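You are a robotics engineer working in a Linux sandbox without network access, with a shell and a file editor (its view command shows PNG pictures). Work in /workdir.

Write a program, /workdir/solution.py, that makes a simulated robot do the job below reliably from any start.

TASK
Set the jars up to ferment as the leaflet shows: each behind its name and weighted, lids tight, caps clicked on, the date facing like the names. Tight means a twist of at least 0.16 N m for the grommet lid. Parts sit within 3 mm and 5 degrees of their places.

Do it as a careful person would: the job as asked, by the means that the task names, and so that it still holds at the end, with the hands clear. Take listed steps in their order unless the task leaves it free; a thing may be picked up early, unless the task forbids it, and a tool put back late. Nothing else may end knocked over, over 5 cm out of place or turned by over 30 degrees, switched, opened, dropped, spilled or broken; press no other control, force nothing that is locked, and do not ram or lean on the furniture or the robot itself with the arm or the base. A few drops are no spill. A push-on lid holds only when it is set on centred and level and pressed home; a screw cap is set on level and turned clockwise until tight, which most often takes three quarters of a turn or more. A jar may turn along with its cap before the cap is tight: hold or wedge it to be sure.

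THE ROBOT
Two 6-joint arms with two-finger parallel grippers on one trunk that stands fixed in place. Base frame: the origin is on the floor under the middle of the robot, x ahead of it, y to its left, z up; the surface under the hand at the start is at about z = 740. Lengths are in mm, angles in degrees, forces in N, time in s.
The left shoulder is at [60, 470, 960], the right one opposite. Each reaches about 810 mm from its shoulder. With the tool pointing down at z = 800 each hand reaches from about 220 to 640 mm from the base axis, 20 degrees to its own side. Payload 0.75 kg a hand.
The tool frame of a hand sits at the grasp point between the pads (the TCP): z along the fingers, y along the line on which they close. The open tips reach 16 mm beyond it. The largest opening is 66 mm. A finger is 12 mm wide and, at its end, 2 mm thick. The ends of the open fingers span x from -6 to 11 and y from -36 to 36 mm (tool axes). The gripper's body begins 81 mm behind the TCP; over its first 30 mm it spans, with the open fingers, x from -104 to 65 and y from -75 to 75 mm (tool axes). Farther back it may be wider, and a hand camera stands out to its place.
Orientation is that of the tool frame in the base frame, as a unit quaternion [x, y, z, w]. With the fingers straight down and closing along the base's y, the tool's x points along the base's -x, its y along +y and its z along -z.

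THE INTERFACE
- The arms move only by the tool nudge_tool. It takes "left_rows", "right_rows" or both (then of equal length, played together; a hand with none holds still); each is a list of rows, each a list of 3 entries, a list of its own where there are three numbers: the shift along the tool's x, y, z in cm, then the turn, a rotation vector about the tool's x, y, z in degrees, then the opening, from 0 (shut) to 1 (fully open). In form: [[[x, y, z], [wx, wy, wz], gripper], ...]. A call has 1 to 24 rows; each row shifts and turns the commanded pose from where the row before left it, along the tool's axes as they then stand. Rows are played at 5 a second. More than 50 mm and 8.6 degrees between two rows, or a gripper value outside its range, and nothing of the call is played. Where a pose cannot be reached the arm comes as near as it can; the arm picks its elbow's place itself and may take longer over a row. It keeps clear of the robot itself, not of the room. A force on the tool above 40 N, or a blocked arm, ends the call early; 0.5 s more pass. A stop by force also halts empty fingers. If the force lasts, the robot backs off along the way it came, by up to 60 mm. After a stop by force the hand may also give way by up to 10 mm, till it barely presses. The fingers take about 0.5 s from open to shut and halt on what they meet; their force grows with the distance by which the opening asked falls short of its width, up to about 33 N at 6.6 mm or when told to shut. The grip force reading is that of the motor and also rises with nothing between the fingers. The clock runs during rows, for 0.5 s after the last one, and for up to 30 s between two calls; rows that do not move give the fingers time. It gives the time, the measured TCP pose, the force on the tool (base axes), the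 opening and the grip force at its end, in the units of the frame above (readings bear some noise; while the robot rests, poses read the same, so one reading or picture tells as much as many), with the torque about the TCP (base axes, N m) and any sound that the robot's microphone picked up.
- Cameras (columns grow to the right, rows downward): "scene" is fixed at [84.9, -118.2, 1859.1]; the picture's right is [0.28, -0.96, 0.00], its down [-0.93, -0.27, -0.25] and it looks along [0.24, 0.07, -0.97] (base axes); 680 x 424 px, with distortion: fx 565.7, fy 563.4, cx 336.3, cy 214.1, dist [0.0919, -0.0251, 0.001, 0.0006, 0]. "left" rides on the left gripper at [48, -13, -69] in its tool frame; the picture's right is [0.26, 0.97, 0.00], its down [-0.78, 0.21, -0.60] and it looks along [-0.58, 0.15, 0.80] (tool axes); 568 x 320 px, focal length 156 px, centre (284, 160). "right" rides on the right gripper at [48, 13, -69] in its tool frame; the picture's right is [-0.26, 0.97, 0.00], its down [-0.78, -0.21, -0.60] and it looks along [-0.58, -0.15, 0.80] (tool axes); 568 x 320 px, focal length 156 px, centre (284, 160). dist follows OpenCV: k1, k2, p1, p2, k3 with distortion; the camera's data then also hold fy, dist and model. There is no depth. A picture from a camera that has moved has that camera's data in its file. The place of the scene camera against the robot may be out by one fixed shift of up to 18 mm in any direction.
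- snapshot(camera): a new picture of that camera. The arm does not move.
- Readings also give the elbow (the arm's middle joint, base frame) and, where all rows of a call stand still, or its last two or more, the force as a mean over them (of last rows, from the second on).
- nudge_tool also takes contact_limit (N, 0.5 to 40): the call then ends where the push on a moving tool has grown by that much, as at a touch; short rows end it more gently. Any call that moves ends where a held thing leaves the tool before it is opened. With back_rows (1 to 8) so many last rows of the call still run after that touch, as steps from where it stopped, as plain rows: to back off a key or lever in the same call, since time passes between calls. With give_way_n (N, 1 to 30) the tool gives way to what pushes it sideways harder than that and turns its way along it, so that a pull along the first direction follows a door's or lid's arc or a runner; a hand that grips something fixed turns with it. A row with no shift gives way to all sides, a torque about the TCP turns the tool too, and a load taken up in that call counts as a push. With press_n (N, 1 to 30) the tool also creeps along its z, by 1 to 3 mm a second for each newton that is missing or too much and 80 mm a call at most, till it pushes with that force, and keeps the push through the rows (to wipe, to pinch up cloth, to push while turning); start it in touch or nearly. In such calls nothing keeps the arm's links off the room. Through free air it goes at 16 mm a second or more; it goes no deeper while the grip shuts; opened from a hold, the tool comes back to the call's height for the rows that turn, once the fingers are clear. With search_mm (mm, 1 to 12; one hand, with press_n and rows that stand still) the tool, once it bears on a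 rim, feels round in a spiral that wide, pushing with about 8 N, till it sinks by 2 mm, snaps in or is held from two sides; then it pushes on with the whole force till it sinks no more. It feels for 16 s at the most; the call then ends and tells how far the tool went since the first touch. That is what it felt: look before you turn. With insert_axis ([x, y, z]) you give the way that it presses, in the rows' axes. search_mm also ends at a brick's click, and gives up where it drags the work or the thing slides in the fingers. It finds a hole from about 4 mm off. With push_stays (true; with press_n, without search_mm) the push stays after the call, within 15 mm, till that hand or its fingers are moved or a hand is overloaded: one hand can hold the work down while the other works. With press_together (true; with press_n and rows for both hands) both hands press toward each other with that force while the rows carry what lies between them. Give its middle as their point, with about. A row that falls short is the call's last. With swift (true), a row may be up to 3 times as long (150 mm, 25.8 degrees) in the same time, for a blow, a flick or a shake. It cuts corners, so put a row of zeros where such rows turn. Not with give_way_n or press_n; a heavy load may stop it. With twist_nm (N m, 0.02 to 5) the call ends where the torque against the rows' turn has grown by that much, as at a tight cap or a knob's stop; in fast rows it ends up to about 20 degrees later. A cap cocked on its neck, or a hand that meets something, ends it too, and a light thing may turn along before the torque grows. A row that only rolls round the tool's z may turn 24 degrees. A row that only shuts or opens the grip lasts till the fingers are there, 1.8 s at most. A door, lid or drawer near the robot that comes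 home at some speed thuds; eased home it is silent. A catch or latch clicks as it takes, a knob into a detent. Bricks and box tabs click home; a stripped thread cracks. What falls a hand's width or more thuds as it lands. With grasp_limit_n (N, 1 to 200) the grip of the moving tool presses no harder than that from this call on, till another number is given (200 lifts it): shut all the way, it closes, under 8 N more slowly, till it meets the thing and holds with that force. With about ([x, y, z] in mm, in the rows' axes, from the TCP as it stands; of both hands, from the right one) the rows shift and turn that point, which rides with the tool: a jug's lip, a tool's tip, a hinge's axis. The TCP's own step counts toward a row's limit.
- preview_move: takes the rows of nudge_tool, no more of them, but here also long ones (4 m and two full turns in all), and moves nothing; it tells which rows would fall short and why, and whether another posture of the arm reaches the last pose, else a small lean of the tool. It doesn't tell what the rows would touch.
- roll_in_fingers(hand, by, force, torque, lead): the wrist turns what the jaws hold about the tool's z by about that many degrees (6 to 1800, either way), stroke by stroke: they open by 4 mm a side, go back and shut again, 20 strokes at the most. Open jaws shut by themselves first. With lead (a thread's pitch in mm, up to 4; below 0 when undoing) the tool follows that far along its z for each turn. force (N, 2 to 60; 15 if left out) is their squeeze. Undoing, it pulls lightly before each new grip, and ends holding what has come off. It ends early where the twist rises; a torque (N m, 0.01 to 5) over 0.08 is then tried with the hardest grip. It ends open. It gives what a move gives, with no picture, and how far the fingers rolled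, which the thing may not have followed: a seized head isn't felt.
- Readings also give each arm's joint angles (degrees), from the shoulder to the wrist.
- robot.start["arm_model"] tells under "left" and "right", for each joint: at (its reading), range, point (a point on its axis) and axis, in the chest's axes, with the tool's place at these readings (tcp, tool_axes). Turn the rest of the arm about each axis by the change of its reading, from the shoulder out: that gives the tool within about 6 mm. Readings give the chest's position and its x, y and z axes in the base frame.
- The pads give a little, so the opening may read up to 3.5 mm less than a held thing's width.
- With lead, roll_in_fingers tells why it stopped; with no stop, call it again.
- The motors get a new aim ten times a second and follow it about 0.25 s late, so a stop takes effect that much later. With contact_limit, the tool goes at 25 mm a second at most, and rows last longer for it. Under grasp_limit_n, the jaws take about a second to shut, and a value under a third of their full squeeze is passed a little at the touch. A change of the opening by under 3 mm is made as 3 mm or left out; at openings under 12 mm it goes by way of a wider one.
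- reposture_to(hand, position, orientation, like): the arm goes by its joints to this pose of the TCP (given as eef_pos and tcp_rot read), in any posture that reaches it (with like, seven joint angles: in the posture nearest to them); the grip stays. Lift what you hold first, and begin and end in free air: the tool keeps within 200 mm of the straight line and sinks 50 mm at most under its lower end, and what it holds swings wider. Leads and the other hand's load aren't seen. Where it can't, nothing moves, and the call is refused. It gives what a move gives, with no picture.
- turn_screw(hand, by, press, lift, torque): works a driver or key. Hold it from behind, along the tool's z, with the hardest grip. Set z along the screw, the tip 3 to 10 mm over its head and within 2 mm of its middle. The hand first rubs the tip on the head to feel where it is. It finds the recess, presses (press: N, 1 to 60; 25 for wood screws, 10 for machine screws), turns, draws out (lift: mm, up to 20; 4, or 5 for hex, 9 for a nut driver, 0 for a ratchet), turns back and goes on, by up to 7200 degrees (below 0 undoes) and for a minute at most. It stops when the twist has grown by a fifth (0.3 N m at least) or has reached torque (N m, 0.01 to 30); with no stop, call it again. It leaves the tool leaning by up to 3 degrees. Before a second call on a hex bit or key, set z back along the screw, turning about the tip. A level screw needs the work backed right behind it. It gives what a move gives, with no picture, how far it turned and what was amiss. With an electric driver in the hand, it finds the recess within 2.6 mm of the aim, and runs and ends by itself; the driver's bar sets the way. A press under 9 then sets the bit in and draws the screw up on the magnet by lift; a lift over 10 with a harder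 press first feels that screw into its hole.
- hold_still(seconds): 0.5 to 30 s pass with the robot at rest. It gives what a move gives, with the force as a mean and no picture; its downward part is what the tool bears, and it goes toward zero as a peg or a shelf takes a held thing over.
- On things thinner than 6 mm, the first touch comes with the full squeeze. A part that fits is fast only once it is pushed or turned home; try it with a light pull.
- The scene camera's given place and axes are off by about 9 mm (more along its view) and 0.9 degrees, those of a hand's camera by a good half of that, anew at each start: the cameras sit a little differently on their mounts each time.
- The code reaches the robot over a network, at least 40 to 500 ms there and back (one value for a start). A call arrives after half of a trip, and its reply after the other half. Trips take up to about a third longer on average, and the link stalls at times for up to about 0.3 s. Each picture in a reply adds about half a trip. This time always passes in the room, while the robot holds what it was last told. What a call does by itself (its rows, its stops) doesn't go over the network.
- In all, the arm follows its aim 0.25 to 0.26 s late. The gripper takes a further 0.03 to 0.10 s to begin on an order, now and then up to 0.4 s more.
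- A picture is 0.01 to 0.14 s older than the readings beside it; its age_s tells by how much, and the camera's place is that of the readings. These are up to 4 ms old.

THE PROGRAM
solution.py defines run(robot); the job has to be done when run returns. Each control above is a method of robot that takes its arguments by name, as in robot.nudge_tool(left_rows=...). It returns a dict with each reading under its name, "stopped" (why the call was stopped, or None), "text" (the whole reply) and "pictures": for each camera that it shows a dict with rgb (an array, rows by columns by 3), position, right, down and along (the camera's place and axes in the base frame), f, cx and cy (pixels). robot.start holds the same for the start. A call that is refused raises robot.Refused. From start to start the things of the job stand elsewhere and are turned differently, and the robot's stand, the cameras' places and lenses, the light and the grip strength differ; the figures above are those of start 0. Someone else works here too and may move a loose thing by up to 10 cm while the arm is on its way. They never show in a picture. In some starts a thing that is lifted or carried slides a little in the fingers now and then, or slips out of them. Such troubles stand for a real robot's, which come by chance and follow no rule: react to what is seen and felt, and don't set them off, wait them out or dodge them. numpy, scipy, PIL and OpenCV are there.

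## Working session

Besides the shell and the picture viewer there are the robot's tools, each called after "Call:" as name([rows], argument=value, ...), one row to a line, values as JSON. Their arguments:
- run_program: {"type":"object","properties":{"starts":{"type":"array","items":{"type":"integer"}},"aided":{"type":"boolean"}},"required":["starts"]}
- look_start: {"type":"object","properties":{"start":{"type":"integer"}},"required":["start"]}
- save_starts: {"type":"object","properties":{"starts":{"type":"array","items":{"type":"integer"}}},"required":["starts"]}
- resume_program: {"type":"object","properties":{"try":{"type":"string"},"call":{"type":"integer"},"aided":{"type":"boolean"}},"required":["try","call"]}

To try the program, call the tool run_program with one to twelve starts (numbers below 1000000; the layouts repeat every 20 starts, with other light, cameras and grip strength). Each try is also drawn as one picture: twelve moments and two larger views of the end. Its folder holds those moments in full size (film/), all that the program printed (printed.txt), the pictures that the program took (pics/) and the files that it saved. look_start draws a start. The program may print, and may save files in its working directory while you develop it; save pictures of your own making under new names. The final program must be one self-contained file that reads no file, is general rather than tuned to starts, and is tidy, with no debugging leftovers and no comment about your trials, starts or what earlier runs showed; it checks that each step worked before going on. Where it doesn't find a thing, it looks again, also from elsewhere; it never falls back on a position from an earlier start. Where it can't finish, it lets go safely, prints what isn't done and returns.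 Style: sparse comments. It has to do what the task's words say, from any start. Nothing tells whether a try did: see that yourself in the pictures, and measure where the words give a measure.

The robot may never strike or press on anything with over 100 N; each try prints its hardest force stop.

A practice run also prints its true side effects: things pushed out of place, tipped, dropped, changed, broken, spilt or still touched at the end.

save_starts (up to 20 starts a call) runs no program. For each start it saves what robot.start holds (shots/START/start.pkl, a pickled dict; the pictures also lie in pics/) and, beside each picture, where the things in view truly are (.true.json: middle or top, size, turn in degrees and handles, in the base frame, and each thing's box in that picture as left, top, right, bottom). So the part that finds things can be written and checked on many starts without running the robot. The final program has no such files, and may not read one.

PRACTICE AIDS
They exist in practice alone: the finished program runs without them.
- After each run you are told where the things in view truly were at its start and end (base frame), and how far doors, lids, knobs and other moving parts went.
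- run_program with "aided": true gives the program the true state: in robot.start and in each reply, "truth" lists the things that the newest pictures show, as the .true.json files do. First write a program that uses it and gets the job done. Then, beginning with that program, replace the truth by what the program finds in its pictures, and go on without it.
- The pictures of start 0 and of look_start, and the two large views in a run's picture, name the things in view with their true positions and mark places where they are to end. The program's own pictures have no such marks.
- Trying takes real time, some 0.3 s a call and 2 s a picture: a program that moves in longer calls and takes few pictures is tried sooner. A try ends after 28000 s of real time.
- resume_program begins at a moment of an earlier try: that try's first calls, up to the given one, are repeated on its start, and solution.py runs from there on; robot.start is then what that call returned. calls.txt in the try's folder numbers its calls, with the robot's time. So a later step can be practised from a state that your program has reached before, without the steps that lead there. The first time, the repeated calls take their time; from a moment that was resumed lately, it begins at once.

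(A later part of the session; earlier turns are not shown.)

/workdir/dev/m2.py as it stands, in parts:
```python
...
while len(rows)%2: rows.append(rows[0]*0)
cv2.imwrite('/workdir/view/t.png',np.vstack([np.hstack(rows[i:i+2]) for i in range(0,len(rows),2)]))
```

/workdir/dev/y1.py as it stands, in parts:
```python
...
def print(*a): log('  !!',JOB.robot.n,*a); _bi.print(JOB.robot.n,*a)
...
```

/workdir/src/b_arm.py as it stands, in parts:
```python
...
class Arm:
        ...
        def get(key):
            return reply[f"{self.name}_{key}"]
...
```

Call:
run_program(starts=[1010,1011,1012,1014,1016,1017,1018,1019,1024,1029,1033,1035])

```text
start 1010: the program ran to its end; ended at 1250 s after 751 calls; force stops 0; side effects: none; picture: runs/034_start1010/film.png
truly, at the start (base frame, mm): chili jar middle [435.0, 235.0, 804.0], turned -90.0 degrees; glass weight middle [290.0, 320.0, 765.0], turned -90.0 degrees; airlock middle [455.0, -270.0, 791.0], turned -90.0 degrees; mustard green jar middle [435.0, 145.0, 804.0], turned -90.0 degrees; glass weight middle [290.0, 240.0, 765.0], turned -90.0 degrees; airlock middle [455.0, -340.0, 791.0], turned -90.0 degrees; carrot jar middle [435.0, 325.0, 804.0], turned -90.0 degrees; glass weight middle [290.0, 160.0, 765.0], turned -90.0 degrees; date slate middle [350.0, -305.0, 789.0], turned -90.0 degrees; grommet lid middle [445.0, 50.0, 767.0], turned -90.0 degrees; dust cap middle [255.0, -270.0, 760.0], turned -90.0 degrees; grommet lid middle [445.0, -50.0, 767.0], turned -90.0 degrees; dust cap middle [255.0, -345.0, 760.0], turned -90.0 degrees; grommet lid middle [446.0, -164.0, 767.0], turned -148.0 degrees; dust cap middle [255.0, -420.0, 760.0], turned -90.0 degrees; jar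 caddy middle [308.0, -50.0, 772.0], turned -90.0 degrees
truly, at the end (base frame, mm): chili jar middle [299.0, 48.0, 814.0], turned -143.0 degrees; glass weight middle [300.0, 49.0, 851.0], turned -145.0 degrees; airlock middle [299.0, 49.0, 898.0], turned -67.0 degrees; mustard green jar middle [300.0, -50.0, 814.0], turned 104.0 degrees; glass weight middle [301.0, -48.0, 851.0], turned 108.0 degrees; airlock middle [300.0, -50.0, 898.0], turned -76.0 degrees; carrot jar middle [300.0, -151.0, 814.0], turned -133.0 degrees; glass weight middle [297.0, -151.0, 851.0], turned 153.0 degrees; airlock middle [300.0, -151.0, 898.0], turned -46.0 degrees; date slate middle [344.0, -101.0, 799.0], turned -90.0 degrees; grommet lid middle [299.0, 48.0, 866.0], turned -144.0 degrees; dust cap middle [299.0, 49.0, 930.0], turned -128.0 degrees; grommet lid middle [300.0, -50.0, 866.0], turned 169.0 degrees; dust cap middle [300.0, -50.0, 930.0], turned -77.0 degrees; grommet lid middle [300.0, -151.0, 866.0], turned 145.0 degrees; dust cap middle [300.0, -151.0, 930.0], turned -37.0 degrees
the lid is not where it was.
The jars are set up.

start 1011: the program ran to its end; ended at 1460 s after 948 calls; force stops 0; side effects: none; picture: runs/034_start1011/film.png
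truly, at the start (base frame, mm): chili jar middle [435.0, 335.0, 804.0], turned -90.0 degrees; glass weight middle [290.0, 420.0, 765.0], turned -90.0 degrees; airlock middle [455.0, -170.0, 791.0], turned -90.0 degrees; mustard green jar middle [435.0, 245.0, 804.0], turned -90.0 degrees; glass weight middle [290.0, 340.0, 765.0], turned -90.0 degrees; airlock middle [455.0, -240.0, 791.0], turned -90.0 degrees; carrot jar middle [439.0, 413.0, 804.0], turned -2.0 degrees; glass weight middle [290.0, 260.0, 765.0], turned -90.0 degrees; airlock middle [455.0, -310.0, 791.0], turned -90.0 degrees; date slate middle [350.0, -205.0, 789.0], turned -90.0 degrees; grommet lid middle [462.0, 131.0, 767.0], turned -57.0 degrees; dust cap middle [255.0, -170.0, 760.0], turned -90.0 degrees; grommet lid middle [464.0, 39.0, 767.0], turned 114.0 degrees; dust cap middle [255.0, -245.0, 760.0], turned -90.0 degrees; grommet lid middle [445.0, -50.0, 767.0], turned -90.0 degrees; dust cap middle [257.0, -346.0, 760.0], turned 32.0 degrees
truly, at the end (base frame, mm): chili jar middle [300.0, 151.0, 814.0], turned -150.0 degrees; glass weight middle [299.0, 151.0, 851.0], turned -159.0 degrees; airlock middle [462.0, 58.0, 770.0], turned 92.0 degrees; mustard green jar middle [300.0, 50.0, 814.0], turned -138.0 degrees; glass weight middle [300.0, 51.0, 851.0], turned -155.0 degrees; airlock middle [300.0, 50.0, 898.0], turned -70.0 degrees; carrot jar middle [300.0, -49.0, 814.0], turned -65.0 degrees; glass weight middle [300.0, -51.0, 851.0], turned -131.0 degrees; airlock middle [300.0, -49.0, 898.0], turned -81.0 degrees; date slate middle [344.0, 0.0, 799.0], turned -91.0 degrees; grommet lid middle [300.0, 151.0, 866.0], turned -109.0 degrees; dust cap middle [439.0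, -4.0, 760.0], turned 6.0 degrees; grommet lid middle [300.0, 50.0, 866.0], turned 1.0 degrees; dust cap middle [255.0, -245.0, 760.0], turned -90.0 degrees; grommet lid middle [300.0, -49.0, 866.0], turned -114.0 degrees; dust cap middle [257.0, -346.0, 760.0], turned 32.0 degrees
the cap did not click.
no arm can bring the cap to its place.
no arm can bring the cap to its place.
no arm can bring the cap to its place.
the cap and its seat are not in sight.
the cap and its seat are not in sight.
the cap and its seat are not in sight.
the cap and its seat are not in sight.
Giving up: the cap could not be fitted. Not done: cap (left pocket), cap (middle pocket), cap (right pocket).

start 1012: the program ran to its end; ended at 1147 s after 761 calls; force stops 0; side effects: none; picture: runs/034_start1012/film.png
truly, at the start (base frame, mm): chili jar middle [485.0, 185.0, 804.0], turned -90.0 degrees; glass weight middle [340.0, 270.0, 765.0], turned -90.0 degrees; airlock middle [505.0, -320.0, 791.0], turned -90.0 degrees; mustard green jar middle [485.0, 95.0, 804.0], turned -90.0 degrees; glass weight middle [340.0, 190.0, 765.0], turned -90.0 degrees; airlock middle [505.0, -390.0, 791.0], turned -90.0 degrees; carrot jar middle [485.0, 275.0, 804.0], turned -90.0 degrees; glass weight middle [340.0, 110.0, 765.0], turned -90.0 degrees; airlock middle [505.0, -460.0, 791.0], turned -90.0 degrees; date slate middle [400.0, -355.0, 789.0], turned -90.0 degrees; grommet lid middle [509.0, -13.0, 767.0], turned -176.0 degrees; dust cap middle [311.0, -338.0, 760.0], turned -10.0 degrees; grommet lid middle [495.0, -100.0, 767.0], turned -90.0 degrees; dust cap middle [305.0, -395.0, 760.0], turned -90.0 degrees; grommet lid middle [495.0, -200.0, 767.0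], turned -90.0 degrees; dust cap middle [305.0, -470.0, 760.0], turned -90.0 degrees
truly, at the end (base frame, mm): chili jar middle [348.0, -1.0, 814.0], turned -128.0 degrees; glass weight middle [346.0, 0.0, 851.0], turned -129.0 degrees; airlock middle [349.0, -1.0, 898.0], turned -36.0 degrees; mustard green jar middle [350.0, -100.0, 814.0], turned -104.0 degrees; glass weight middle [352.0, -100.0, 851.0], turned -26.0 degrees; airlock middle [350.0, -100.0, 898.0], turned -93.0 degrees; carrot jar middle [350.0, -201.0, 814.0], turned 138.0 degrees; glass weight middle [349.0, -200.0, 851.0], turned 96.0 degrees; airlock middle [350.0, -201.0, 898.0], turned -49.0 degrees; date slate middle [394.0, -150.0, 799.0], turned -90.0 degrees; grommet lid middle [348.0, -1.0, 866.0], turned 178.0 degrees; dust cap middle [349.0, -1.0, 930.0], turned 7.0 degrees; grommet lid middle [350.0, -100.0, 866.0], turned -113.0 degrees; dust cap middle [350.0, -100.0, 930.0], turned -55.0 degrees; grommet lid middle [350.0, -201.0, 866.0], turned 178.0 degrees; dust cap middle [350.0, -201.0, 930.0], turned -48.0 degrees
The jars are set up.

start 1014: the program ran to its end; ended at 1275 s after 920 calls; force stops 0; side effects: none; picture: runs/034_start1014/film.png
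truly, at the start (base frame, mm): chili jar middle [435.0, 235.0, 804.0], turned -90.0 degrees; glass weight middle [290.0, 320.0, 765.0], turned -90.0 degrees; airlock middle [455.0, -270.0, 791.0], turned -90.0 degrees; mustard green jar middle [435.0, 145.0, 804.0], turned -90.0 degrees; glass weight middle [290.0, 240.0, 765.0], turned -90.0 degrees; airlock middle [455.0, -340.0, 791.0], turned -90.0 degrees; carrot jar middle [435.0, 325.0, 804.0], turned -90.0 degrees; glass weight middle [290.0, 160.0, 765.0], turned -90.0 degrees; airlock middle [455.0, -410.0, 791.0], turned -90.0 degrees; date slate middle [350.0, -305.0, 789.0], turned -90.0 degrees; grommet lid middle [445.0, 50.0, 767.0], turned -90.0 degrees; dust cap middle [255.0, -270.0, 760.0], turned -90.0 degrees; grommet lid middle [439.0, -40.0, 767.0], turned 106.0 degrees; dust cap middle [255.0, -345.0, 760.0], turned -90.0 degrees; grommet lid middle [434.0, -171.0, 767.0], turned -67.0 degrees; dust cap middle [255.0, -420.0, 760.0], turned -90.0 degrees
truly, at the end (base frame, mm): chili jar middle [300.0, 49.0, 814.0], turned -144.0 degrees; glass weight middle [302.0, 51.0, 851.0], turned -142.0 degrees; airlock middle [300.0, 50.0, 898.0], turned -69.0 degrees; mustard green jar middle [300.0, -50.0, 814.0], turned -135.0 degrees; glass weight middle [300.0, -50.0, 851.0], turned -146.0 degrees; airlock middle [300.0, -49.0, 898.0], turned -77.0 degrees; carrot jar middle [300.0, -150.0, 814.0], turned -107.0 degrees; glass weight middle [302.0, -148.0, 851.0], turned -128.0 degrees; airlock middle [300.0, -150.0, 898.0], turned -48.0 degrees; date slate middle [345.0, -100.0, 799.0], turned -90.0 degrees; grommet lid middle [300.0, 49.0, 866.0], turned -143.0 degrees; dust cap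 middle [300.0, 50.0, 930.0], turned -147.0 degrees; grommet lid middle [300.0, -50.0, 866.0], turned 60.0 degrees; dust cap middle [300.0, -49.0, 930.0], turned -65.0 degrees; grommet lid middle [300.0, -150.0, 866.0], turned -127.0 degrees; dust cap middle [300.0, -150.0, 930.0], turned -51.0 degrees
The jars are set up.

start 1016: the program ran to its end; ended at 1132 s after 807 calls; force stops 0; side effects: none; picture: runs/034_start1016/film.png
truly, at the start (base frame, mm): chili jar middle [435.0, 185.0, 804.0], turned -90.0 degrees; glass weight middle [290.0, 270.0, 765.0], turned -90.0 degrees; airlock middle [455.0, -320.0, 791.0], turned -90.0 degrees; mustard green jar middle [435.0, 95.0, 804.0], turned -90.0 degrees; glass weight middle [290.0, 190.0, 765.0], turned -90.0 degrees; airlock middle [455.0, -390.0, 791.0], turned -90.0 degrees; carrot jar middle [435.0, 275.0, 804.0], turned -90.0 degrees; glass weight middle [290.0, 110.0, 765.0], turned -90.0 degrees; airlock middle [455.0, -460.0, 791.0], turned -90.0 degrees; date slate middle [350.0, -355.0, 789.0], turned -90.0 degrees; grommet lid middle [463.0, -19.0, 767.0], turned -128.0 degrees; dust cap middle [255.0, -320.0, 760.0], turned -90.0 degrees; grommet lid middle [462.0, -149.0, 767.0], turned -54.0 degrees; dust cap middle [255.0, -395.0, 760.0], turned -90.0 degrees; grommet lid middle [448.0, -253.0, 767.0], turned -28.0 degrees; dust cap middle [258.0, -486.0, 760.0], turned 45.0 degrees
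truly, at the end (base frame, mm): chili jar middle [301.0, -1.0, 814.0], turned -132.0 degrees; glass weight middle [301.0, -1.0, 851.0], turned -128.0 degrees; airlock middle [301.0, 0.0, 898.0], turned -77.0 degrees; mustard green jar middle [300.0, -102.0, 814.0], turned -112.0 degrees; glass weight middle [301.0, -102.0, 851.0], turned -123.0 degrees; airlock middle [300.0, -102.0, 898.0], turned -89.0 degrees; carrot jar middle [300.0, -201.0, 814.0], turned 138.0 degrees; glass weight middle [299.0, -200.0, 851.0], turned -147.0 degrees; airlock middle [300.0, -201.0, 898.0], turned -44.0 degrees; date slate middle [344.0, -152.0, 799.0], turned -90.0 degrees; grommet lid middle [301.0, -1.0, 866.0], turned -145.0 degrees; dust cap middle [301.0, 0.0, 930.0], turned -65.0 degrees; grommet lid middle [300.0, -102.0, 866.0], turned -65.0 degrees; dust cap middle [300.0, -102.0, 930.0], turned -54.0 degrees; grommet lid middle [300.0, -201.0, 866.0], turned 130.0 degrees; dust cap middle [300.0, -201.0, 930.0], turned 97.0 degrees
The jars are set up.

start 1017: the program ran to its end; ended at 1296 s after 940 calls; force stops 0; side effects: none; picture: runs/034_start1017/film.png
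truly, at the start (base frame, mm): chili jar middle [435.0, 235.0, 804.0], turned -90.0 degrees; glass weight middle [290.0, 320.0, 765.0], turned -90.0 degrees; airlock middle [455.0, -270.0, 791.0], turned -90.0 degrees; mustard green jar middle [435.0, 145.0, 804.0], turned -90.0 degrees; glass weight middle [290.0, 240.0, 765.0], turned -90.0 degrees; airlock middle [455.0, -340.0, 791.0], turned -90.0 degrees; carrot jar middle [435.0, 325.0, 804.0], turned -90.0 degrees; glass weight middle [290.0, 160.0, 765.0], turned -90.0 degrees; airlock middle [455.0, -410.0, 791.0], turned -90.0 degrees; date slate middle [350.0, -305.0, 789.0], turned -90.0 degrees; grommet lid middle [445.0, 50.0, 767.0], turned -90.0 degrees; dust cap middle [268.0, -269.0, 760.0], turned 127.0 degrees; grommet lid middle [442.0, -84.0, 767.0], turned -157.0 degrees; dust cap middle [255.0, -345.0, 760.0], turned -90.0 degrees; grommet lid middle [428.0, -196.0, 767.0], turned -157.0 degrees; dust cap middle [255.0, -420.0, 760.0], turned -90.0 degrees
truly, at the end (base frame, mm): chili jar middle [298.0, 49.0, 814.0], turned -169.0 degrees; glass weight middle [297.0, 51.0, 851.0], turned -168.0 degrees; airlock middle [298.0, 49.0, 898.0], turned -68.0 degrees; mustard green jar middle [300.0, -51.0, 814.0], turned -114.0 degrees; glass weight middle [299.0, -51.0, 851.0], turned -121.0 degrees; airlock middle [300.0, -51.0, 898.0], turned -76.0 degrees; carrot jar middle [299.0, -151.0, 814.0], turned -167.0 degrees; glass weight middle [298.0, -151.0, 851.0], turned -132.0 degrees; airlock middle [299.0, -151.0, 898.0], turned -49.0 degrees; date slate middle [344.0, -101.0, 799.0], turned -90.0 degrees; grommet lid middle [298.0, 49.0, 866.0], turned -171.0 degrees; dust cap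 middle [298.0, 49.0, 930.0], turned -166.0 degrees; grommet lid middle [300.0, -51.0, 866.0], turned -173.0 degrees; dust cap middle [300.0, -51.0, 930.0], turned -48.0 degrees; grommet lid middle [299.0, -151.0, 866.0], turned 114.0 degrees; dust cap middle [299.0, -151.0, 930.0], turned -51.0 degrees
The jars are set up.

start 1018: the program ran to its end; ended at 1413 s after 820 calls; force stops 0; side effects: none; picture: runs/034_start1018/film.png
truly, at the start (base frame, mm): chili jar middle [435.0, 235.0, 804.0], turned -90.0 degrees; glass weight middle [290.0, 320.0, 765.0], turned -90.0 degrees; airlock middle [455.0, -270.0, 791.0], turned -90.0 degrees; mustard green jar middle [441.0, 153.0, 804.0], turned -17.0 degrees; glass weight middle [290.0, 240.0, 765.0], turned -90.0 degrees; airlock middle [455.0, -340.0, 791.0], turned -90.0 degrees; carrot jar middle [435.0, 325.0, 804.0], turned -90.0 degrees; glass weight middle [290.0, 160.0, 765.0], turned -90.0 degrees; airlock middle [455.0, -410.0, 791.0], turned -90.0 degrees; date slate middle [350.0, -305.0, 789.0], turned -90.0 degrees; grommet lid middle [432.0, 63.0, 767.0], turned 104.0 degrees; dust cap middle [251.0, -255.0, 760.0], turned -30.0 degrees; grommet lid middle [458.0, -53.0, 767.0], turned -168.0 degrees; dust cap middle [255.0, -345.0, 760.0], turned -90.0 degrees; grommet lid middle [439.0, -196.0, 767.0], turned 47.0 degrees; dust cap middle [255.0, -420.0, 760.0], turned -90.0 degrees
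truly, at the end (base frame, mm): chili jar middle [300.0, 50.0, 814.0], turned -153.0 degrees; glass weight middle [299.0, 51.0, 851.0], turned -155.0 degrees; airlock middle [300.0, 50.0, 898.0], turned -65.0 degrees; mustard green jar middle [300.0, -50.0, 814.0], turned -36.0 degrees; glass weight middle [298.0, -50.0, 851.0], turned -120.0 degrees; airlock middle [300.0, -50.0, 898.0], turned -76.0 degrees; carrot jar middle [300.0, -150.0, 814.0], turned 113.0 degrees; glass weight middle [301.0, -149.0, 851.0], turned 146.0 degrees; airlock middle [300.0, -150.0, 898.0], turned -45.0 degrees; date slate middle [344.0, -101.0, 799.0], turned -90.0 degrees; grommet lid middle [300.0, 50.0, 866.0], turned 30.0 degrees; dust cap middle [300.0, 50.0, 930.0], turned -104.0 degrees; grommet lid middle [300.0, -50.0, 866.0], turned 176.0 degrees; dust cap middle [300.0, -50.0, 930.0], turned -48.0 degrees; grommet lid middle [300.0, -150.0, 866.0], turned -141.0 degrees; dust cap middle [300.0, -150.0, 930.0], turned -50.0 degrees
The jars are set up.

start 1019: the program ran to its end; ended at 1198 s after 778 calls; force stops 0; side effects: none; picture: runs/034_start1019/film.png
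truly, at the start (base frame, mm): chili jar middle [435.0, 185.0, 804.0], turned -90.0 degrees; glass weight middle [290.0, 270.0, 765.0], turned -90.0 degrees; airlock middle [455.0, -320.0, 791.0], turned -90.0 degrees; mustard green jar middle [435.0, 95.0, 804.0], turned -90.0 degrees; glass weight middle [290.0, 190.0, 765.0], turned -90.0 degrees; airlock middle [455.0, -390.0, 791.0], turned -90.0 degrees; carrot jar middle [420.0, 281.0, 804.0], turned 110.0 degrees; glass weight middle [290.0, 110.0, 765.0], turned -90.0 degrees; airlock middle [455.0, -460.0, 791.0], turned -90.0 degrees; date slate middle [350.0, -355.0, 789.0], turned -90.0 degrees; grommet lid middle [445.0, 0.0, 767.0], turned -90.0 degrees; dust cap middle [255.0, -320.0, 760.0], turned -90.0 degrees; grommet lid middle [445.0, -100.0, 767.0], turned -90.0 degrees; dust cap middle [255.0, -395.0, 760.0], turned -90.0 degrees; grommet lid middle [447.0, -257.0, 767.0], turned -108.0 degrees; dust cap middle [255.0, -470.0, 760.0], turned -90.0 degrees
truly, at the end (base frame, mm): chili jar middle [299.0, -1.0, 814.0], turned -138.0 degrees; glass weight middle [298.0, 1.0, 851.0], turned -134.0 degrees; airlock middle [299.0, -1.0, 898.0], turned -78.0 degrees; mustard green jar middle [300.0, -101.0, 814.0], turned -118.0 degrees; airlock middle [300.0, -101.0, 898.0], turned -90.0 degrees; carrot jar middle [300.0, -201.0, 814.0], turned 52.0 degrees; glass weight middle [298.0, -202.0, 851.0], turned -20.0 degrees; airlock middle [300.0, -201.0, 898.0], turned -43.0 degrees; date slate middle [344.0, -151.0, 799.0], turned -90.0 degrees; grommet lid middle [299.0, -1.0, 866.0], turned -147.0 degrees; dust cap middle [299.0, -1.0, 930.0], turned -37.0 degrees; grommet lid middle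 [300.0, -101.0, 866.0], turned -117.0 degrees; dust cap middle [300.0, -101.0, 930.0], turned -40.0 degrees; grommet lid middle [300.0, -201.0, 866.0], turned 172.0 degrees; dust cap middle [300.0, -201.0, 930.0], turned -43.0 degrees; fermenting set leaflet middle [657.0, -404.0, 873.0], turned -97.0 degrees
The jars are set up.

start 1024: the program ran to its end; ended at 1363 s after 900 calls; force stops 0; side effects: none; picture: runs/034_start1024/film.png
truly, at the start (base frame, mm): chili jar middle [535.0, 235.0, 804.0], turned -90.0 degrees; glass weight middle [390.0, 320.0, 765.0], turned -90.0 degrees; airlock middle [555.0, -270.0, 791.0], turned -90.0 degrees; mustard green jar middle [532.0, 128.0, 804.0], turned 71.0 degrees; glass weight middle [390.0, 240.0, 765.0], turned -90.0 degrees; airlock middle [555.0, -340.0, 791.0], turned -90.0 degrees; carrot jar middle [535.0, 325.0, 804.0], turned -90.0 degrees; glass weight middle [390.0, 160.0, 765.0], turned -90.0 degrees; airlock middle [555.0, -410.0, 791.0], turned -90.0 degrees; date slate middle [450.0, -305.0, 789.0], turned -90.0 degrees; grommet lid middle [545.0, 50.0, 767.0], turned -90.0 degrees; dust cap middle [364.0, -282.0, 760.0], turned -18.0 degrees; grommet lid middle [545.0, -50.0, 767.0], turned -90.0 degrees; dust cap middle [355.0, -345.0, 760.0], turned -90.0 degrees; grommet lid middle [545.0, -150.0, 767.0], turned -90.0 degrees; dust cap middle [355.0, -420.0, 760.0], turned -90.0 degrees
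truly, at the end (base frame, mm): chili jar middle [400.0, 49.0, 814.0], turned -143.0 degrees; glass weight middle [401.0, 48.0, 851.0], turned -144.0 degrees; airlock middle [401.0, 49.0, 898.0], turned -41.0 degrees; mustard green jar middle [401.0, -50.0, 814.0], turned 24.0 degrees; glass weight middle [399.0, -50.0, 851.0], turned -138.0 degrees; airlock middle [401.0, -49.0, 898.0], turned -83.0 degrees; carrot jar middle [401.0, -150.0, 814.0], turned -132.0 degrees; glass weight middle [401.0, -150.0, 851.0], turned -75.0 degrees; airlock middle [401.0, -149.0, 898.0], turned -55.0 degrees; date slate middle [445.0, -100.0, 799.0], turned -90.0 degrees; grommet lid middle [400.0, 49.0, 866.0], turned 59.0 degrees; dust cap middle [401.0, 49.0, 930.0], turned -22.0 degrees; grommet lid middle [401.0, -50.0, 866.0], turned -91.0 degrees; dust cap middle [401.0, -49.0, 930.0], turned -62.0 degrees; grommet lid middle [401.0, -150.0, 866.0], turned -105.0 degrees; dust cap middle [401.0, -149.0, 930.0], turned -57.0 degrees
The jars are set up.

start 1029: the program ran to its end; ended at 1413 s after 868 calls; force stops 0; side effects: none; picture: runs/034_start1029/film.png
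truly, at the start (base frame, mm): chili jar middle [535.0, 135.0, 804.0], turned -90.0 degrees; glass weight middle [390.0, 220.0, 765.0], turned -90.0 degrees; airlock middle [555.0, -370.0, 791.0], turned -90.0 degrees; mustard green jar middle [535.0, 45.0, 804.0], turned -90.0 degrees; glass weight middle [390.0, 140.0, 765.0], turned -90.0 degrees; airlock middle [555.0, -440.0, 791.0], turned -90.0 degrees; carrot jar middle [530.0, 245.0, 804.0], turned -97.0 degrees; glass weight middle [390.0, 60.0, 765.0], turned -90.0 degrees; airlock middle [555.0, -510.0, 791.0], turned -90.0 degrees; date slate middle [450.0, -405.0, 789.0], turned -90.0 degrees; grommet lid middle [538.0, -61.0, 767.0], turned -121.0 degrees; dust cap middle [355.0, -370.0, 760.0], turned -90.0 degrees; grommet lid middle [545.0, -150.0, 767.0], turned -90.0 degrees; dust cap middle [355.0, -445.0, 760.0], turned -90.0 degrees; grommet lid middle [545.0, -250.0, 767.0], turned -90.0 degrees; dust cap middle [355.0, -551.0, 760.0], turned -13.0 degrees
truly, at the end (base frame, mm): chili jar middle [400.0, -50.0, 814.0], turned -155.0 degrees; glass weight middle [400.0, -50.0, 851.0], turned -154.0 degrees; airlock middle [401.0, -50.0, 898.0], turned -95.0 degrees; mustard green jar middle [400.0, -151.0, 814.0], turned -160.0 degrees; glass weight middle [402.0, -150.0, 851.0], turned -176.0 degrees; airlock middle [400.0, -151.0, 898.0], turned -51.0 degrees; carrot jar middle [400.0, -250.0, 814.0], turned 179.0 degrees; airlock middle [400.0, -250.0, 898.0], turned -52.0 degrees; date slate middle [444.0, -201.0, 799.0], turned -90.0 degrees; grommet lid middle [400.0, -50.0, 866.0], turned 172.0 degrees; dust cap middle [401.0, -50.0, 930.0], turned -61.0 degrees; grommet lid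 middle [400.0, -151.0, 866.0], turned -137.0 degrees; dust cap middle [400.0, -151.0, 930.0], turned -52.0 degrees; grommet lid middle [400.0, -250.0, 866.0], turned -137.0 degrees; dust cap middle [400.0, -250.0, 930.0], turned 36.0 degrees; jar caddy middle [408.0, -151.0, 772.0], turned -90.0 degrees
stopped in row 7 (right hand): the held thing left the tool; the commanded pose is now the measured one.
The jars are set up.

start 1033: the program ran to its end; ended at 1497 s after 915 calls; force stops 0; side effects: none; picture: runs/034_start1033/film.png
truly, at the start (base frame, mm): chili jar middle [535.0, 335.0, 804.0], turned -90.0 degrees; glass weight middle [390.0, 406.0, 765.0], turned 55.0 degrees; airlock middle [555.0, -170.0, 791.0], turned -90.0 degrees; mustard green jar middle [535.0, 245.0, 804.0], turned -90.0 degrees; glass weight middle [390.0, 340.0, 765.0], turned -90.0 degrees; airlock middle [555.0, -240.0, 791.0], turned -90.0 degrees; carrot jar middle [535.0, 425.0, 804.0], turned -90.0 degrees; glass weight middle [405.0, 241.0, 765.0], turned 20.0 degrees; airlock middle [555.0, -310.0, 791.0], turned -90.0 degrees; date slate middle [450.0, -205.0, 789.0], turned -90.0 degrees; grommet lid middle [525.0, 131.0, 767.0], turned 32.0 degrees; dust cap middle [355.0, -170.0, 760.0], turned -90.0 degrees; grommet lid middle [536.0, 38.0, 767.0], turned 103.0 degrees; dust cap middle [355.0, -245.0, 760.0], turned -90.0 degrees; grommet lid middle [545.0, -50.0, 767.0], turned -90.0 degrees; dust cap middle [355.0, -320.0, 760.0], turned -90.0 degrees
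truly, at the end (base frame, mm): chili jar middle [399.0, 151.0, 814.0], turned -142.0 degrees; airlock middle [399.0, 151.0, 898.0], turned -30.0 degrees; mustard green jar middle [399.0, 50.0, 814.0], turned -105.0 degrees; airlock middle [399.0, 50.0, 898.0], turned -44.0 degrees; carrot jar middle [400.0, -49.0, 814.0], turned 165.0 degrees; glass weight middle [401.0, -48.0, 851.0], turned -45.0 degrees; airlock middle [400.0, -49.0, 898.0], turned -84.0 degrees; date slate middle [444.0, 1.0, 799.0], turned -90.0 degrees; grommet lid middle [399.0, 151.0, 866.0], turned -9.0 degrees; dust cap middle [399.0, 151.0, 930.0], turned -117.0 degrees; grommet lid middle [399.0, 50.0, 866.0], turned 74.0 degrees; dust cap middle [399.0, 50.0, 930.0], turned -74.0 degrees; grommet lid middle [400.0, -49.0, 866.0], turned -163.0 degrees; dust cap middle [400.0, -49.0, 930.0], turned -65.0 degrees
stopped in row 1 (left hand): the held thing left the tool; the commanded pose is now the measured one.
stopped in row 4 (left hand): the held thing left the tool; the commanded pose is now the measured one.
the jar is not where it was.
The jars are set up.

start 1035: the program ran to its end; ended at 243 s after 134 calls; force stops 0; side effects: none; picture: runs/034_start1035/film.png
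truly, at the start (base frame, mm): chili jar middle [535.0, 185.0, 804.0], turned -90.0 degrees; glass weight middle [407.0, 286.0, 765.0], turned -111.0 degrees; airlock middle [555.0, -320.0, 791.0], turned -90.0 degrees; mustard green jar middle [520.0, 105.0, 804.0], turned 105.0 degrees; glass weight middle [390.0, 190.0, 765.0], turned -90.0 degrees; airlock middle [555.0, -390.0, 791.0], turned -90.0 degrees; carrot jar middle [535.0, 275.0, 804.0], turned -90.0 degrees; glass weight middle [383.0, 91.0, 765.0], turned 147.0 degrees; airlock middle [555.0, -460.0, 791.0], turned -90.0 degrees; date slate middle [450.0, -355.0, 789.0], turned -90.0 degrees; grommet lid middle [545.0, 0.0, 767.0], turned -90.0 degrees; dust cap middle [371.0, -307.0, 760.0], turned 146.0 degrees; grommet lid middle [534.0, -79.0, 767.0], turned 8.0 degrees; dust cap middle [355.0, -395.0, 760.0], turned -90.0 degrees; grommet lid middle [550.0, -223.0, 767.0], turned 22.0 degrees; dust cap middle [363.0, -496.0, 760.0], turned -61.0 degrees
truly, at the end (base frame, mm): chili jar middle [535.0, 185.0, 804.0], turned -90.0 degrees; glass weight middle [407.0, 286.0, 765.0], turned -111.0 degrees; airlock middle [555.0, -320.0, 791.0], turned -90.0 degrees; mustard green jar middle [520.0, 105.0, 804.0], turned 105.0 degrees; glass weight middle [390.0, 190.0, 765.0], turned -90.0 degrees; airlock middle [555.0, -390.0, 791.0], turned -90.0 degrees; carrot jar middle [535.0, 275.0, 804.0], turned -90.0 degrees; glass weight middle [383.0, 91.0, 765.0], turned 147.0 degrees; airlock middle [555.0, -460.0, 791.0], turned -90.0 degrees; date slate middle [450.0, -355.0, 789.0], turned -90.0 degrees; grommet lid middle [545.0, 0.0, 767.0], turned -90.0 degrees; dust cap middle [371.0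, -307.0, 760.0], turned 146.0 degrees; grommet lid middle [534.0, -79.0, 767.0], turned 8.0 degrees; dust cap middle [355.0, -395.0, 760.0], turned -90.0 degrees; grommet lid middle [550.0, -223.0, 767.0], turned 22.0 degrees; dust cap middle [363.0, -496.0, 760.0], turned -61.0 degrees
Giving up: not all parts were found. Not done: slate (slot), jar (right pocket), jar (middle pocket), jar (left pocket), weight (right pocket), weight (middle pocket), weight (left pocket), lid (right pocket), lid (middle pocket), lid (left pocket), airlock (left pocket), airlock (middle pocket), airlock (right pocket), cap (left pocket), cap (middle pocket), cap (right pocket).
```

```bash
cd /workdir; cat > dev/m3.py <<'E'
"""m3.py run first count [cols] : montage of the program's pictures from the first-th (negative from the end)"""
import sys,glob,cv2,numpy as np
fs=sorted(glob.glob(f'/workdir/runs/{sys.argv[1]}/pics/*.png'),key=lambda f:int(f.split('/')[-1].split('_')[0]))
a=int(sys.argv[2])%len(fs); fs=fs[a:a+int(sys.argv[3])]; c=int(sys.argv[4]) if len(sys.argv)>4 else 3
ims=[cv2.resize(cv2.rotate(cv2.imread(f),cv2.ROTATE_180),(568,320)) for f in fs]
for i,f in zip(ims,fs): cv2.putText(i,f.split('/')[-1],(3,20),0,.7,(0,255,255),2)
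while len(ims)%c: ims.append(ims[0]*0)
s=min(1,1250/568/c)
cv2.imwrite('/workdir/view/t.png',cv2.resize(np.vstack([np.hstack(ims[i:i+c]) for i in range(0,len(ims),c)]),None,fx=s,fy=s,interpolation=cv2.INTER_AREA))
E
ls runs/034_start1011/pics/*.png | sed 's/.*\///; s/.png//' | sort -n | tail -48 | tr '\n' ' '; python dev/m3.py 034_start1011 -44 15; grep -n snapshot runs/034_start1011/calls.txt | tail -46 | cut -d: -f2 | tr '\n' ';'
```

```text
789_left 793_left 796_left 799_left 802_left 805_left 808_left 811_left 815_right 819_right 822_right 825_right 831_left 834_left 837_left 842_left 846_left 849_left 854_left 857_left 860_left 863_left 866_left 869_left 876_right 880_right 891_right 900_right 906_left 909_left 917_left 921_left 926_left 931_left 935_left 939_left 945_left 954_left 957_left 959_left 970_left 974_left 978_left 983_left 988_left 992_left 999_left 1008_left 739 1125.2 s snapshot;742 1128.5 s snapshot;745 1131.9 s snapshot;748 1135.8 s snapshot;751 1139.2 s snapshot;754 1143.5 s snapshot;758 1152.0 s snapshot;761 1155.4 s snapshot;764 1158.7 s snapshot;767 1163.0 s snapshot;773 1188.4 s snapshot;776 1191.6 s snapshot;779 1194.8 s snapshot;784 1215.5 s snapshot;787 1218.8 s snapshot;790 1222.0 s snapshot;795 1242.2 s snapshot;798 1245.5 s snapshot;801 1248.9 s snapshot;804 1252.8 s snapshot;807 1256.0 s snapshot;810 1259.3 s snapshot;816 1286.0 s snapshot;820 1291.3 s snapshot;831 1306.5 s snapshot;840 1316.1 s snapshot;846 1332.3 s snapshot;849 1336.0 s snapshot;857 1346.8 s snapshot;861 1351.5 s snapshot;865 1355.7 s snapshot;870 1361.2 s snapshot;874 1365.9 s snapshot;878 1370.3 s snapshot;884 1379.5 s snapshot;893 1389.1 s snapshot;896 1392.4 s snapshot;898 1394.3 s snapshot;909 1408.3 s snapshot;913 1412.9 s snapshot;917 1417.2 s snapshot;922 1422.8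 s snapshot;926 1427.4 s snapshot;930 1431.6 s snapshot;937 1442.7 s snapshot;946 1452.5 s snapshot;
```

View /workdir/view/t.png

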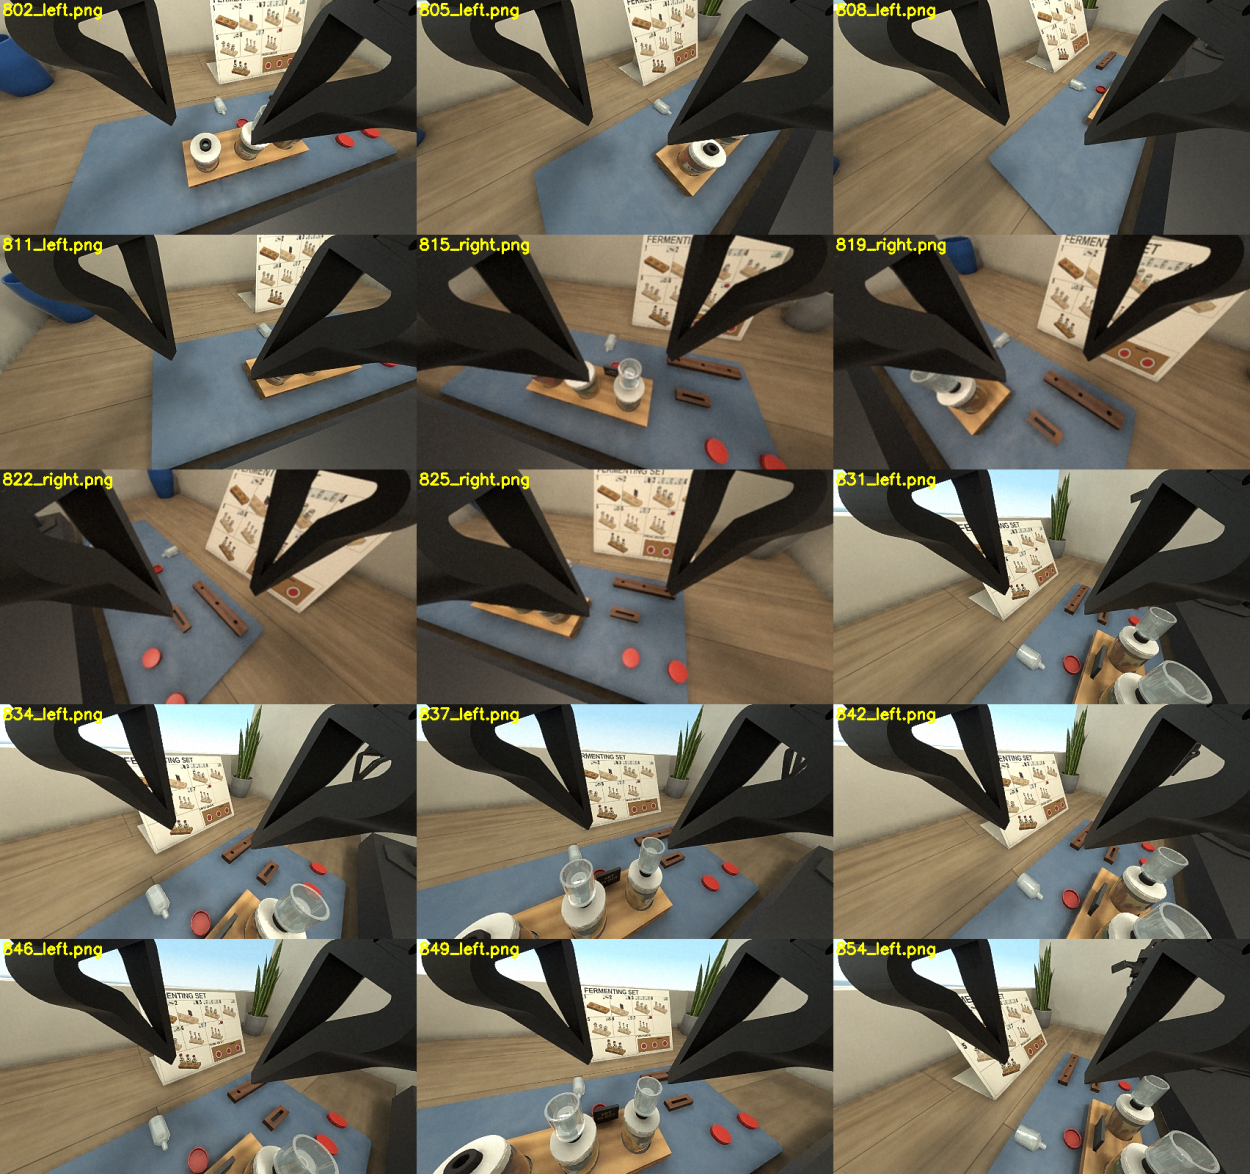

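```bash
cd /workdir && python dev/m3.py 034_start1011 -62 12; ls runs/034_start1011/pics/*.png | sed 's/.*\///; s/.png//' | sort -n | tail -66 | head -20 | tr '\n' ' '; grep -n snapshot runs/034_start1011/calls.txt | tail -66 | head -20| cut -d: -f2 | tr '\n' ';'
```

```text
674_right 683_right 687_right 691_right 693_right 701_right 710_right 716_left 718_left 730_left 752_left 754_left 756_left 776_left 778_left 780_left 785_left 787_left 789_left 793_left 620 963.8 s snapshot;629 973.9 s snapshot;633 978.7 s snapshot;636 988.7 s snapshot;638 990.8 s snapshot;646 1005.3 s snapshot;655 1015.1 s snapshot;661 1031.7 s snapshot;663 1033.7 s snapshot;674 1047.5 s snapshot;696 1075.9 s snapshot;698 1077.5 s snapshot;700 1079.1 s snapshot;719 1105.3 s snapshot;721 1106.9 s snapshot;723 1108.4 s snapshot;728 1114.5 s snapshot;730 1116.1 s snapshot;732 1117.7 s snapshot;736 1122.2 s snapshot;
```

View /workdir/view/t.png

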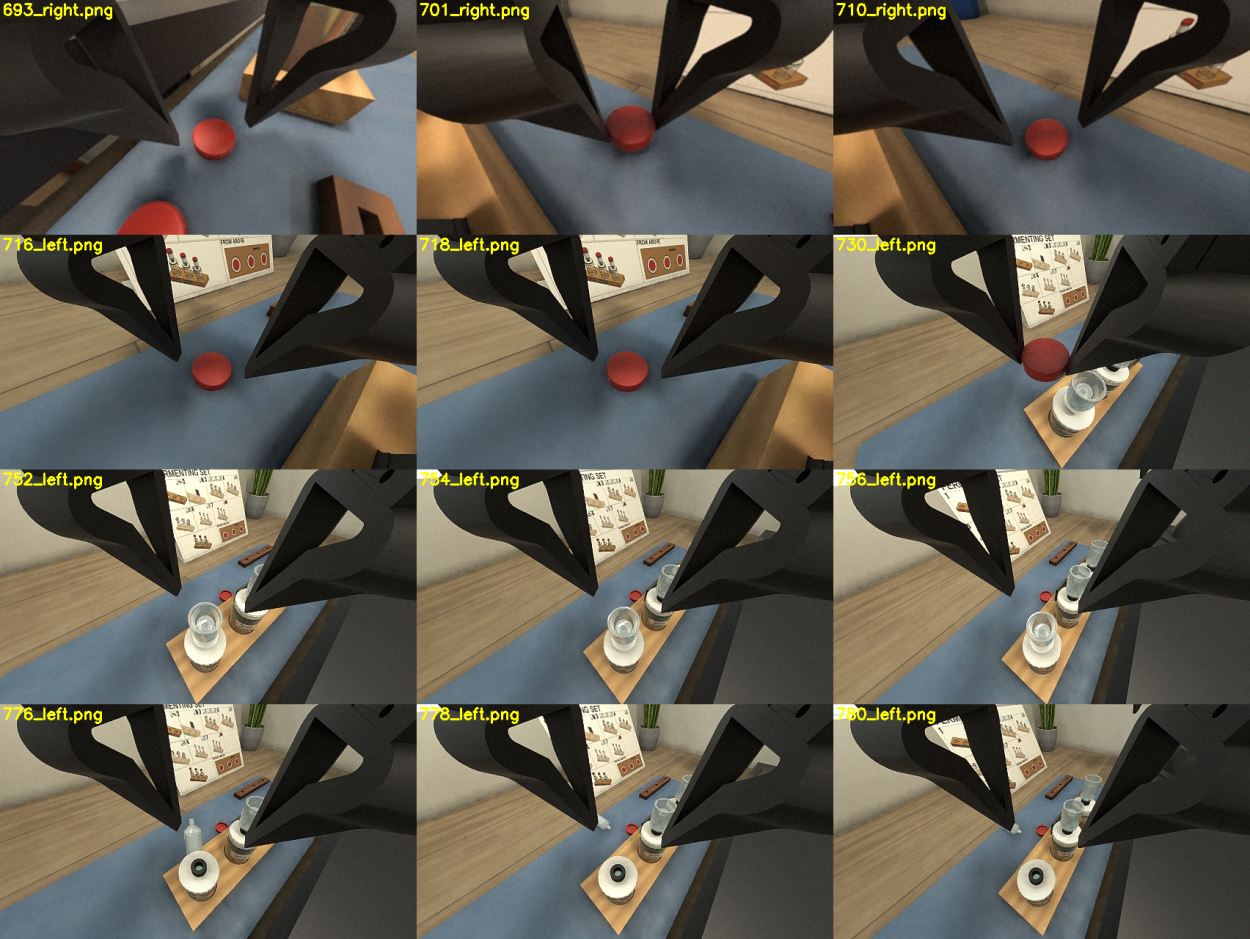

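```bash
cd /workdir && sed -n 660,720p runs/034_start1011/calls.txt | tr '\n' ';'; cat > /workdir/dev/peek.py <<'E'
def run(robot):
    s = robot.start
    print(s["text"][:1500])
    for cam in ("left", "scene"):
        r = robot.snapshot(camera=cam)
        print([(t["name"], t.get("centre"), t.get("tilt")) for t in r.get("truth", []) if t["name"] in ("dust cap", "airlock", "chili jar")])
E
python dev/m3.py 034_start1035 0 30 4; ls runs/034_start1035/pics/*.png | wc -l
```

```text
660 1031.5 s nudge_tool;661 1031.7 s snapshot;662 1033.5 s nudge_tool;663 1033.7 s snapshot;664 1034.9 s nudge_tool;665 1035.9 s nudge_tool;666 1037.0 s nudge_tool;667 1037.9 s nudge_tool;668 1038.9 s nudge_tool;669 1040.4 s nudge_tool;670 1041.7 s nudge_tool;671 1042.7 s nudge_tool;672 1045.6 s nudge_tool;673 1047.2 s nudge_tool;674 1047.5 s snapshot;675 1049.3 s nudge_tool;676 1051.0 s nudge_tool;677 1051.9 s nudge_tool;678 1053.1 s nudge_tool;679 1054.2 s nudge_tool;680 1055.1 s nudge_tool;681 1056.2 s nudge_tool;682 1057.5 s nudge_tool;683 1058.8 s nudge_tool;684 1060.1 s nudge_tool;685 1061.4 s nudge_tool;686 1062.7 s nudge_tool;687 1064.0 s nudge_tool;688 1065.8 s nudge_tool;689 1067.2 s nudge_tool;690 1068.7 s nudge_tool;691 1070.2 s nudge_tool;692 1071.7 s nudge_tool;693 1072.8 s nudge_tool;694 1074.3 s nudge_tool;695 1075.8 s nudge_tool;696 1075.9 s snapshot;697 1077.3 s nudge_tool;698 1077.5 s snapshot;699 1078.9 s nudge_tool;700 1079.1 s snapshot;701 1081.2 s nudge_tool;702 1082.8 s nudge_tool;703 1084.3 s nudge_tool;704 1085.7 s nudge_tool;705 1087.0 s nudge_tool;706 1088.3 s nudge_tool;707 1089.6 s nudge_tool;708 1090.9 s nudge_tool;709 1092.2 s nudge_tool;710 1093.5 s nudge_tool;711 1094.7 s nudge_tool;712 1096.0 s nudge_tool;713 1097.5 s nudge_tool;714 1099.0 s nudge_tool;715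 1100.5 s nudge_tool;716 1102.0 s nudge_tool;717 1103.4 s nudge_tool;718 1105.2 s nudge_tool;719 1105.3 s snapshot;720 1106.7 s nudge_tool;49
```

View /workdir/view/t.png

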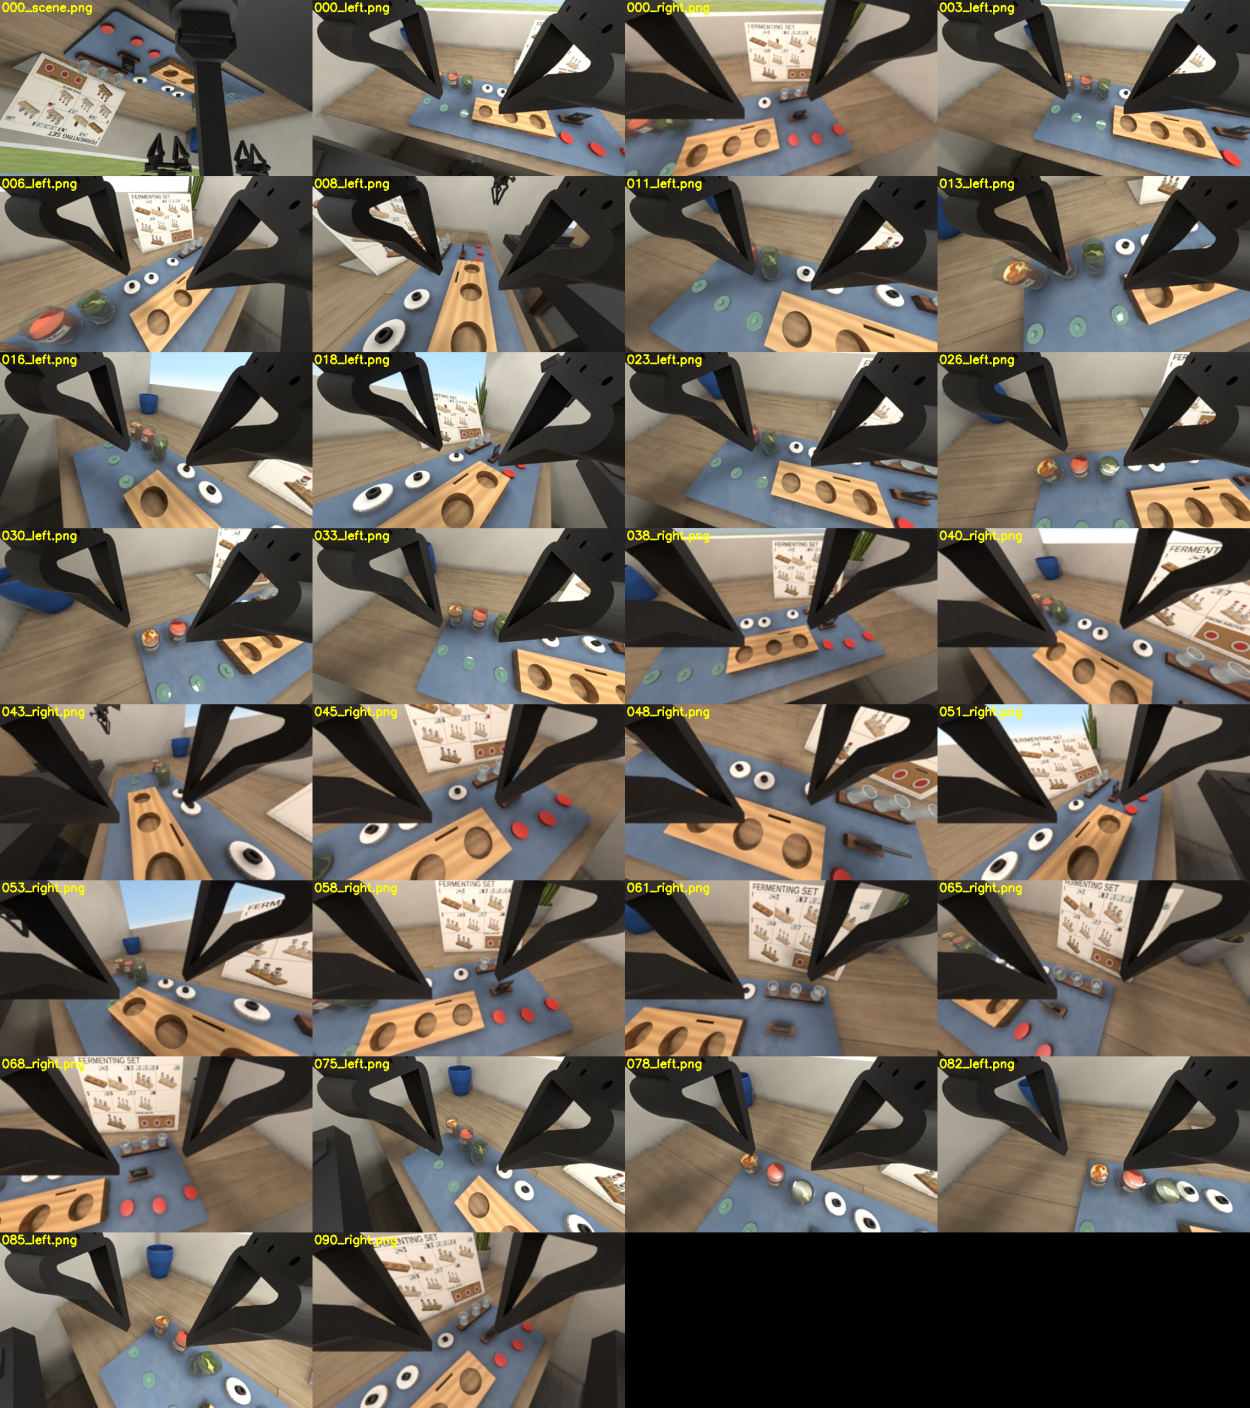

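```bash
cd /workdir && cp dev/peek.py solution.py && cat dev/env.py; cat runs/034_start1035/pics/003_left.json
```

```text
import glob, sys, os
sys.path.insert(0,'/workdir/dev')
from lib import load
exec(''.join(open(f).read() for f in sorted(glob.glob('/workdir/src/[a-y]*_*.py'))))
np.set_printoptions(precision=2,suppress=True,linewidth=200)
class Fake:
    def __init__(s,start): s.start=start
def noted_views(run):
    L=load(run); start=L[0][2]; out=[]; n=0
    for name,kw,r in L[1:]:
        if name=='note':
            if kw=='view':
                arm=Arm(Fake(start),r['arm']); arm.errors=r['errors']
                v=View(arm,pic,r['q'],r['opening']); v.note=r; v.n=n; v.truth=truth; out.append(v)
            continue
        if name=='refused': continue
        n+=1
        if name=='snapshot': pic=r['pictures'][kw['camera']]; truth=r.get('truth')
    return start,out
def big(v,centre,half,s,gamma=0.8):
    u=v.project(np.array(centre,float)).round().astype(int); x0,y0=u[0]-half,u[1]-half
    im=np.pad(v.rgb,((400,400),(400,400),(0,0)))[y0+400:y0+400+2*half,x0+400:x0+400+2*half]
    im=cv2.resize((255*(im/255)**gamma).astype(np.uint8)[...,::-1],None,fx=s,fy=s,interpolation=cv2.INTER_CUBIC)
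    def dots(P,col=(0,255,255)):
        for p in (v.project(P)-[x0,y0]+.5)*s-.5: cv2.circle(im,tuple(np.int32(p.round())),1,col,-1)
    return im,dots
def tile(ims,n,out='/workdir/view/t.png'):
    H=max(i.shape[0] for i in ims); W=max(i.shape[1] for i in ims)
    ims=[np.pad(i,((0,H-i.shape[0]),(0,W-i.shape[1]),(0,0))) for i in ims]
    while len(ims)%n: ims.append(np.zeros_like(ims[0]))
    cv2.imwrite(out,np.vstack([np.hstack(ims[k:k+n]) for k in range(0,len(ims),n)]))
def survey_of(run):
    L=load(run); start=L[0][2]; S=[r for n,t,r in L if n=='note' and t=='survey'][0]
    arms={n:Arm(Fake(start),n) for n in ('left','right')}
    for n in arms: arms[n].errors=S['errors'][n]
    V=[View(arms[name],dict(rgb=rgb,f=lens[0],cx=lens[1]+.5,cy=lens[2]+.5),q,op) for name,q,op,rgb,lens in S['views']]
    return V,caddy_pose(S['caddy']),S['things']
KINDS={k.name:k for k in COUNTS}
def job_at(run,n):
    L=load(run); S=[r for m,t,r in L if m=='note' and t=='state' and r['n']==n][-1]
    self=Job(Fake(L[0][2])); B=lambda b:Block(Pose(*b[:2]),*b[2:]); self.caddy=Pose(*S['caddy']); self.fixtures=[B(b) for b in S['fixtures']]; self.mat=B(S['mat'])
    self.things=[Thing(KINDS[k],Pose(p,R),h,l) for k,p,R,h,l in S['things']]; self.stacks=[[self.things[k] for k in s] for s in S['stacks']]
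    for a,d in zip(self.arms,S['arms']): a.__dict__.update(d)
    return self
{"position": [282.0, 99.4, 1097.7], "right": [-0.2543, 0.9671, 0.0067], "down": [0.777, 0.2002, 0.597], "along": [0.576, 0.157, -0.8022], "f": 156.4, "cx": 284.0, "cy": 160.0, "age_s": 0.03}
```

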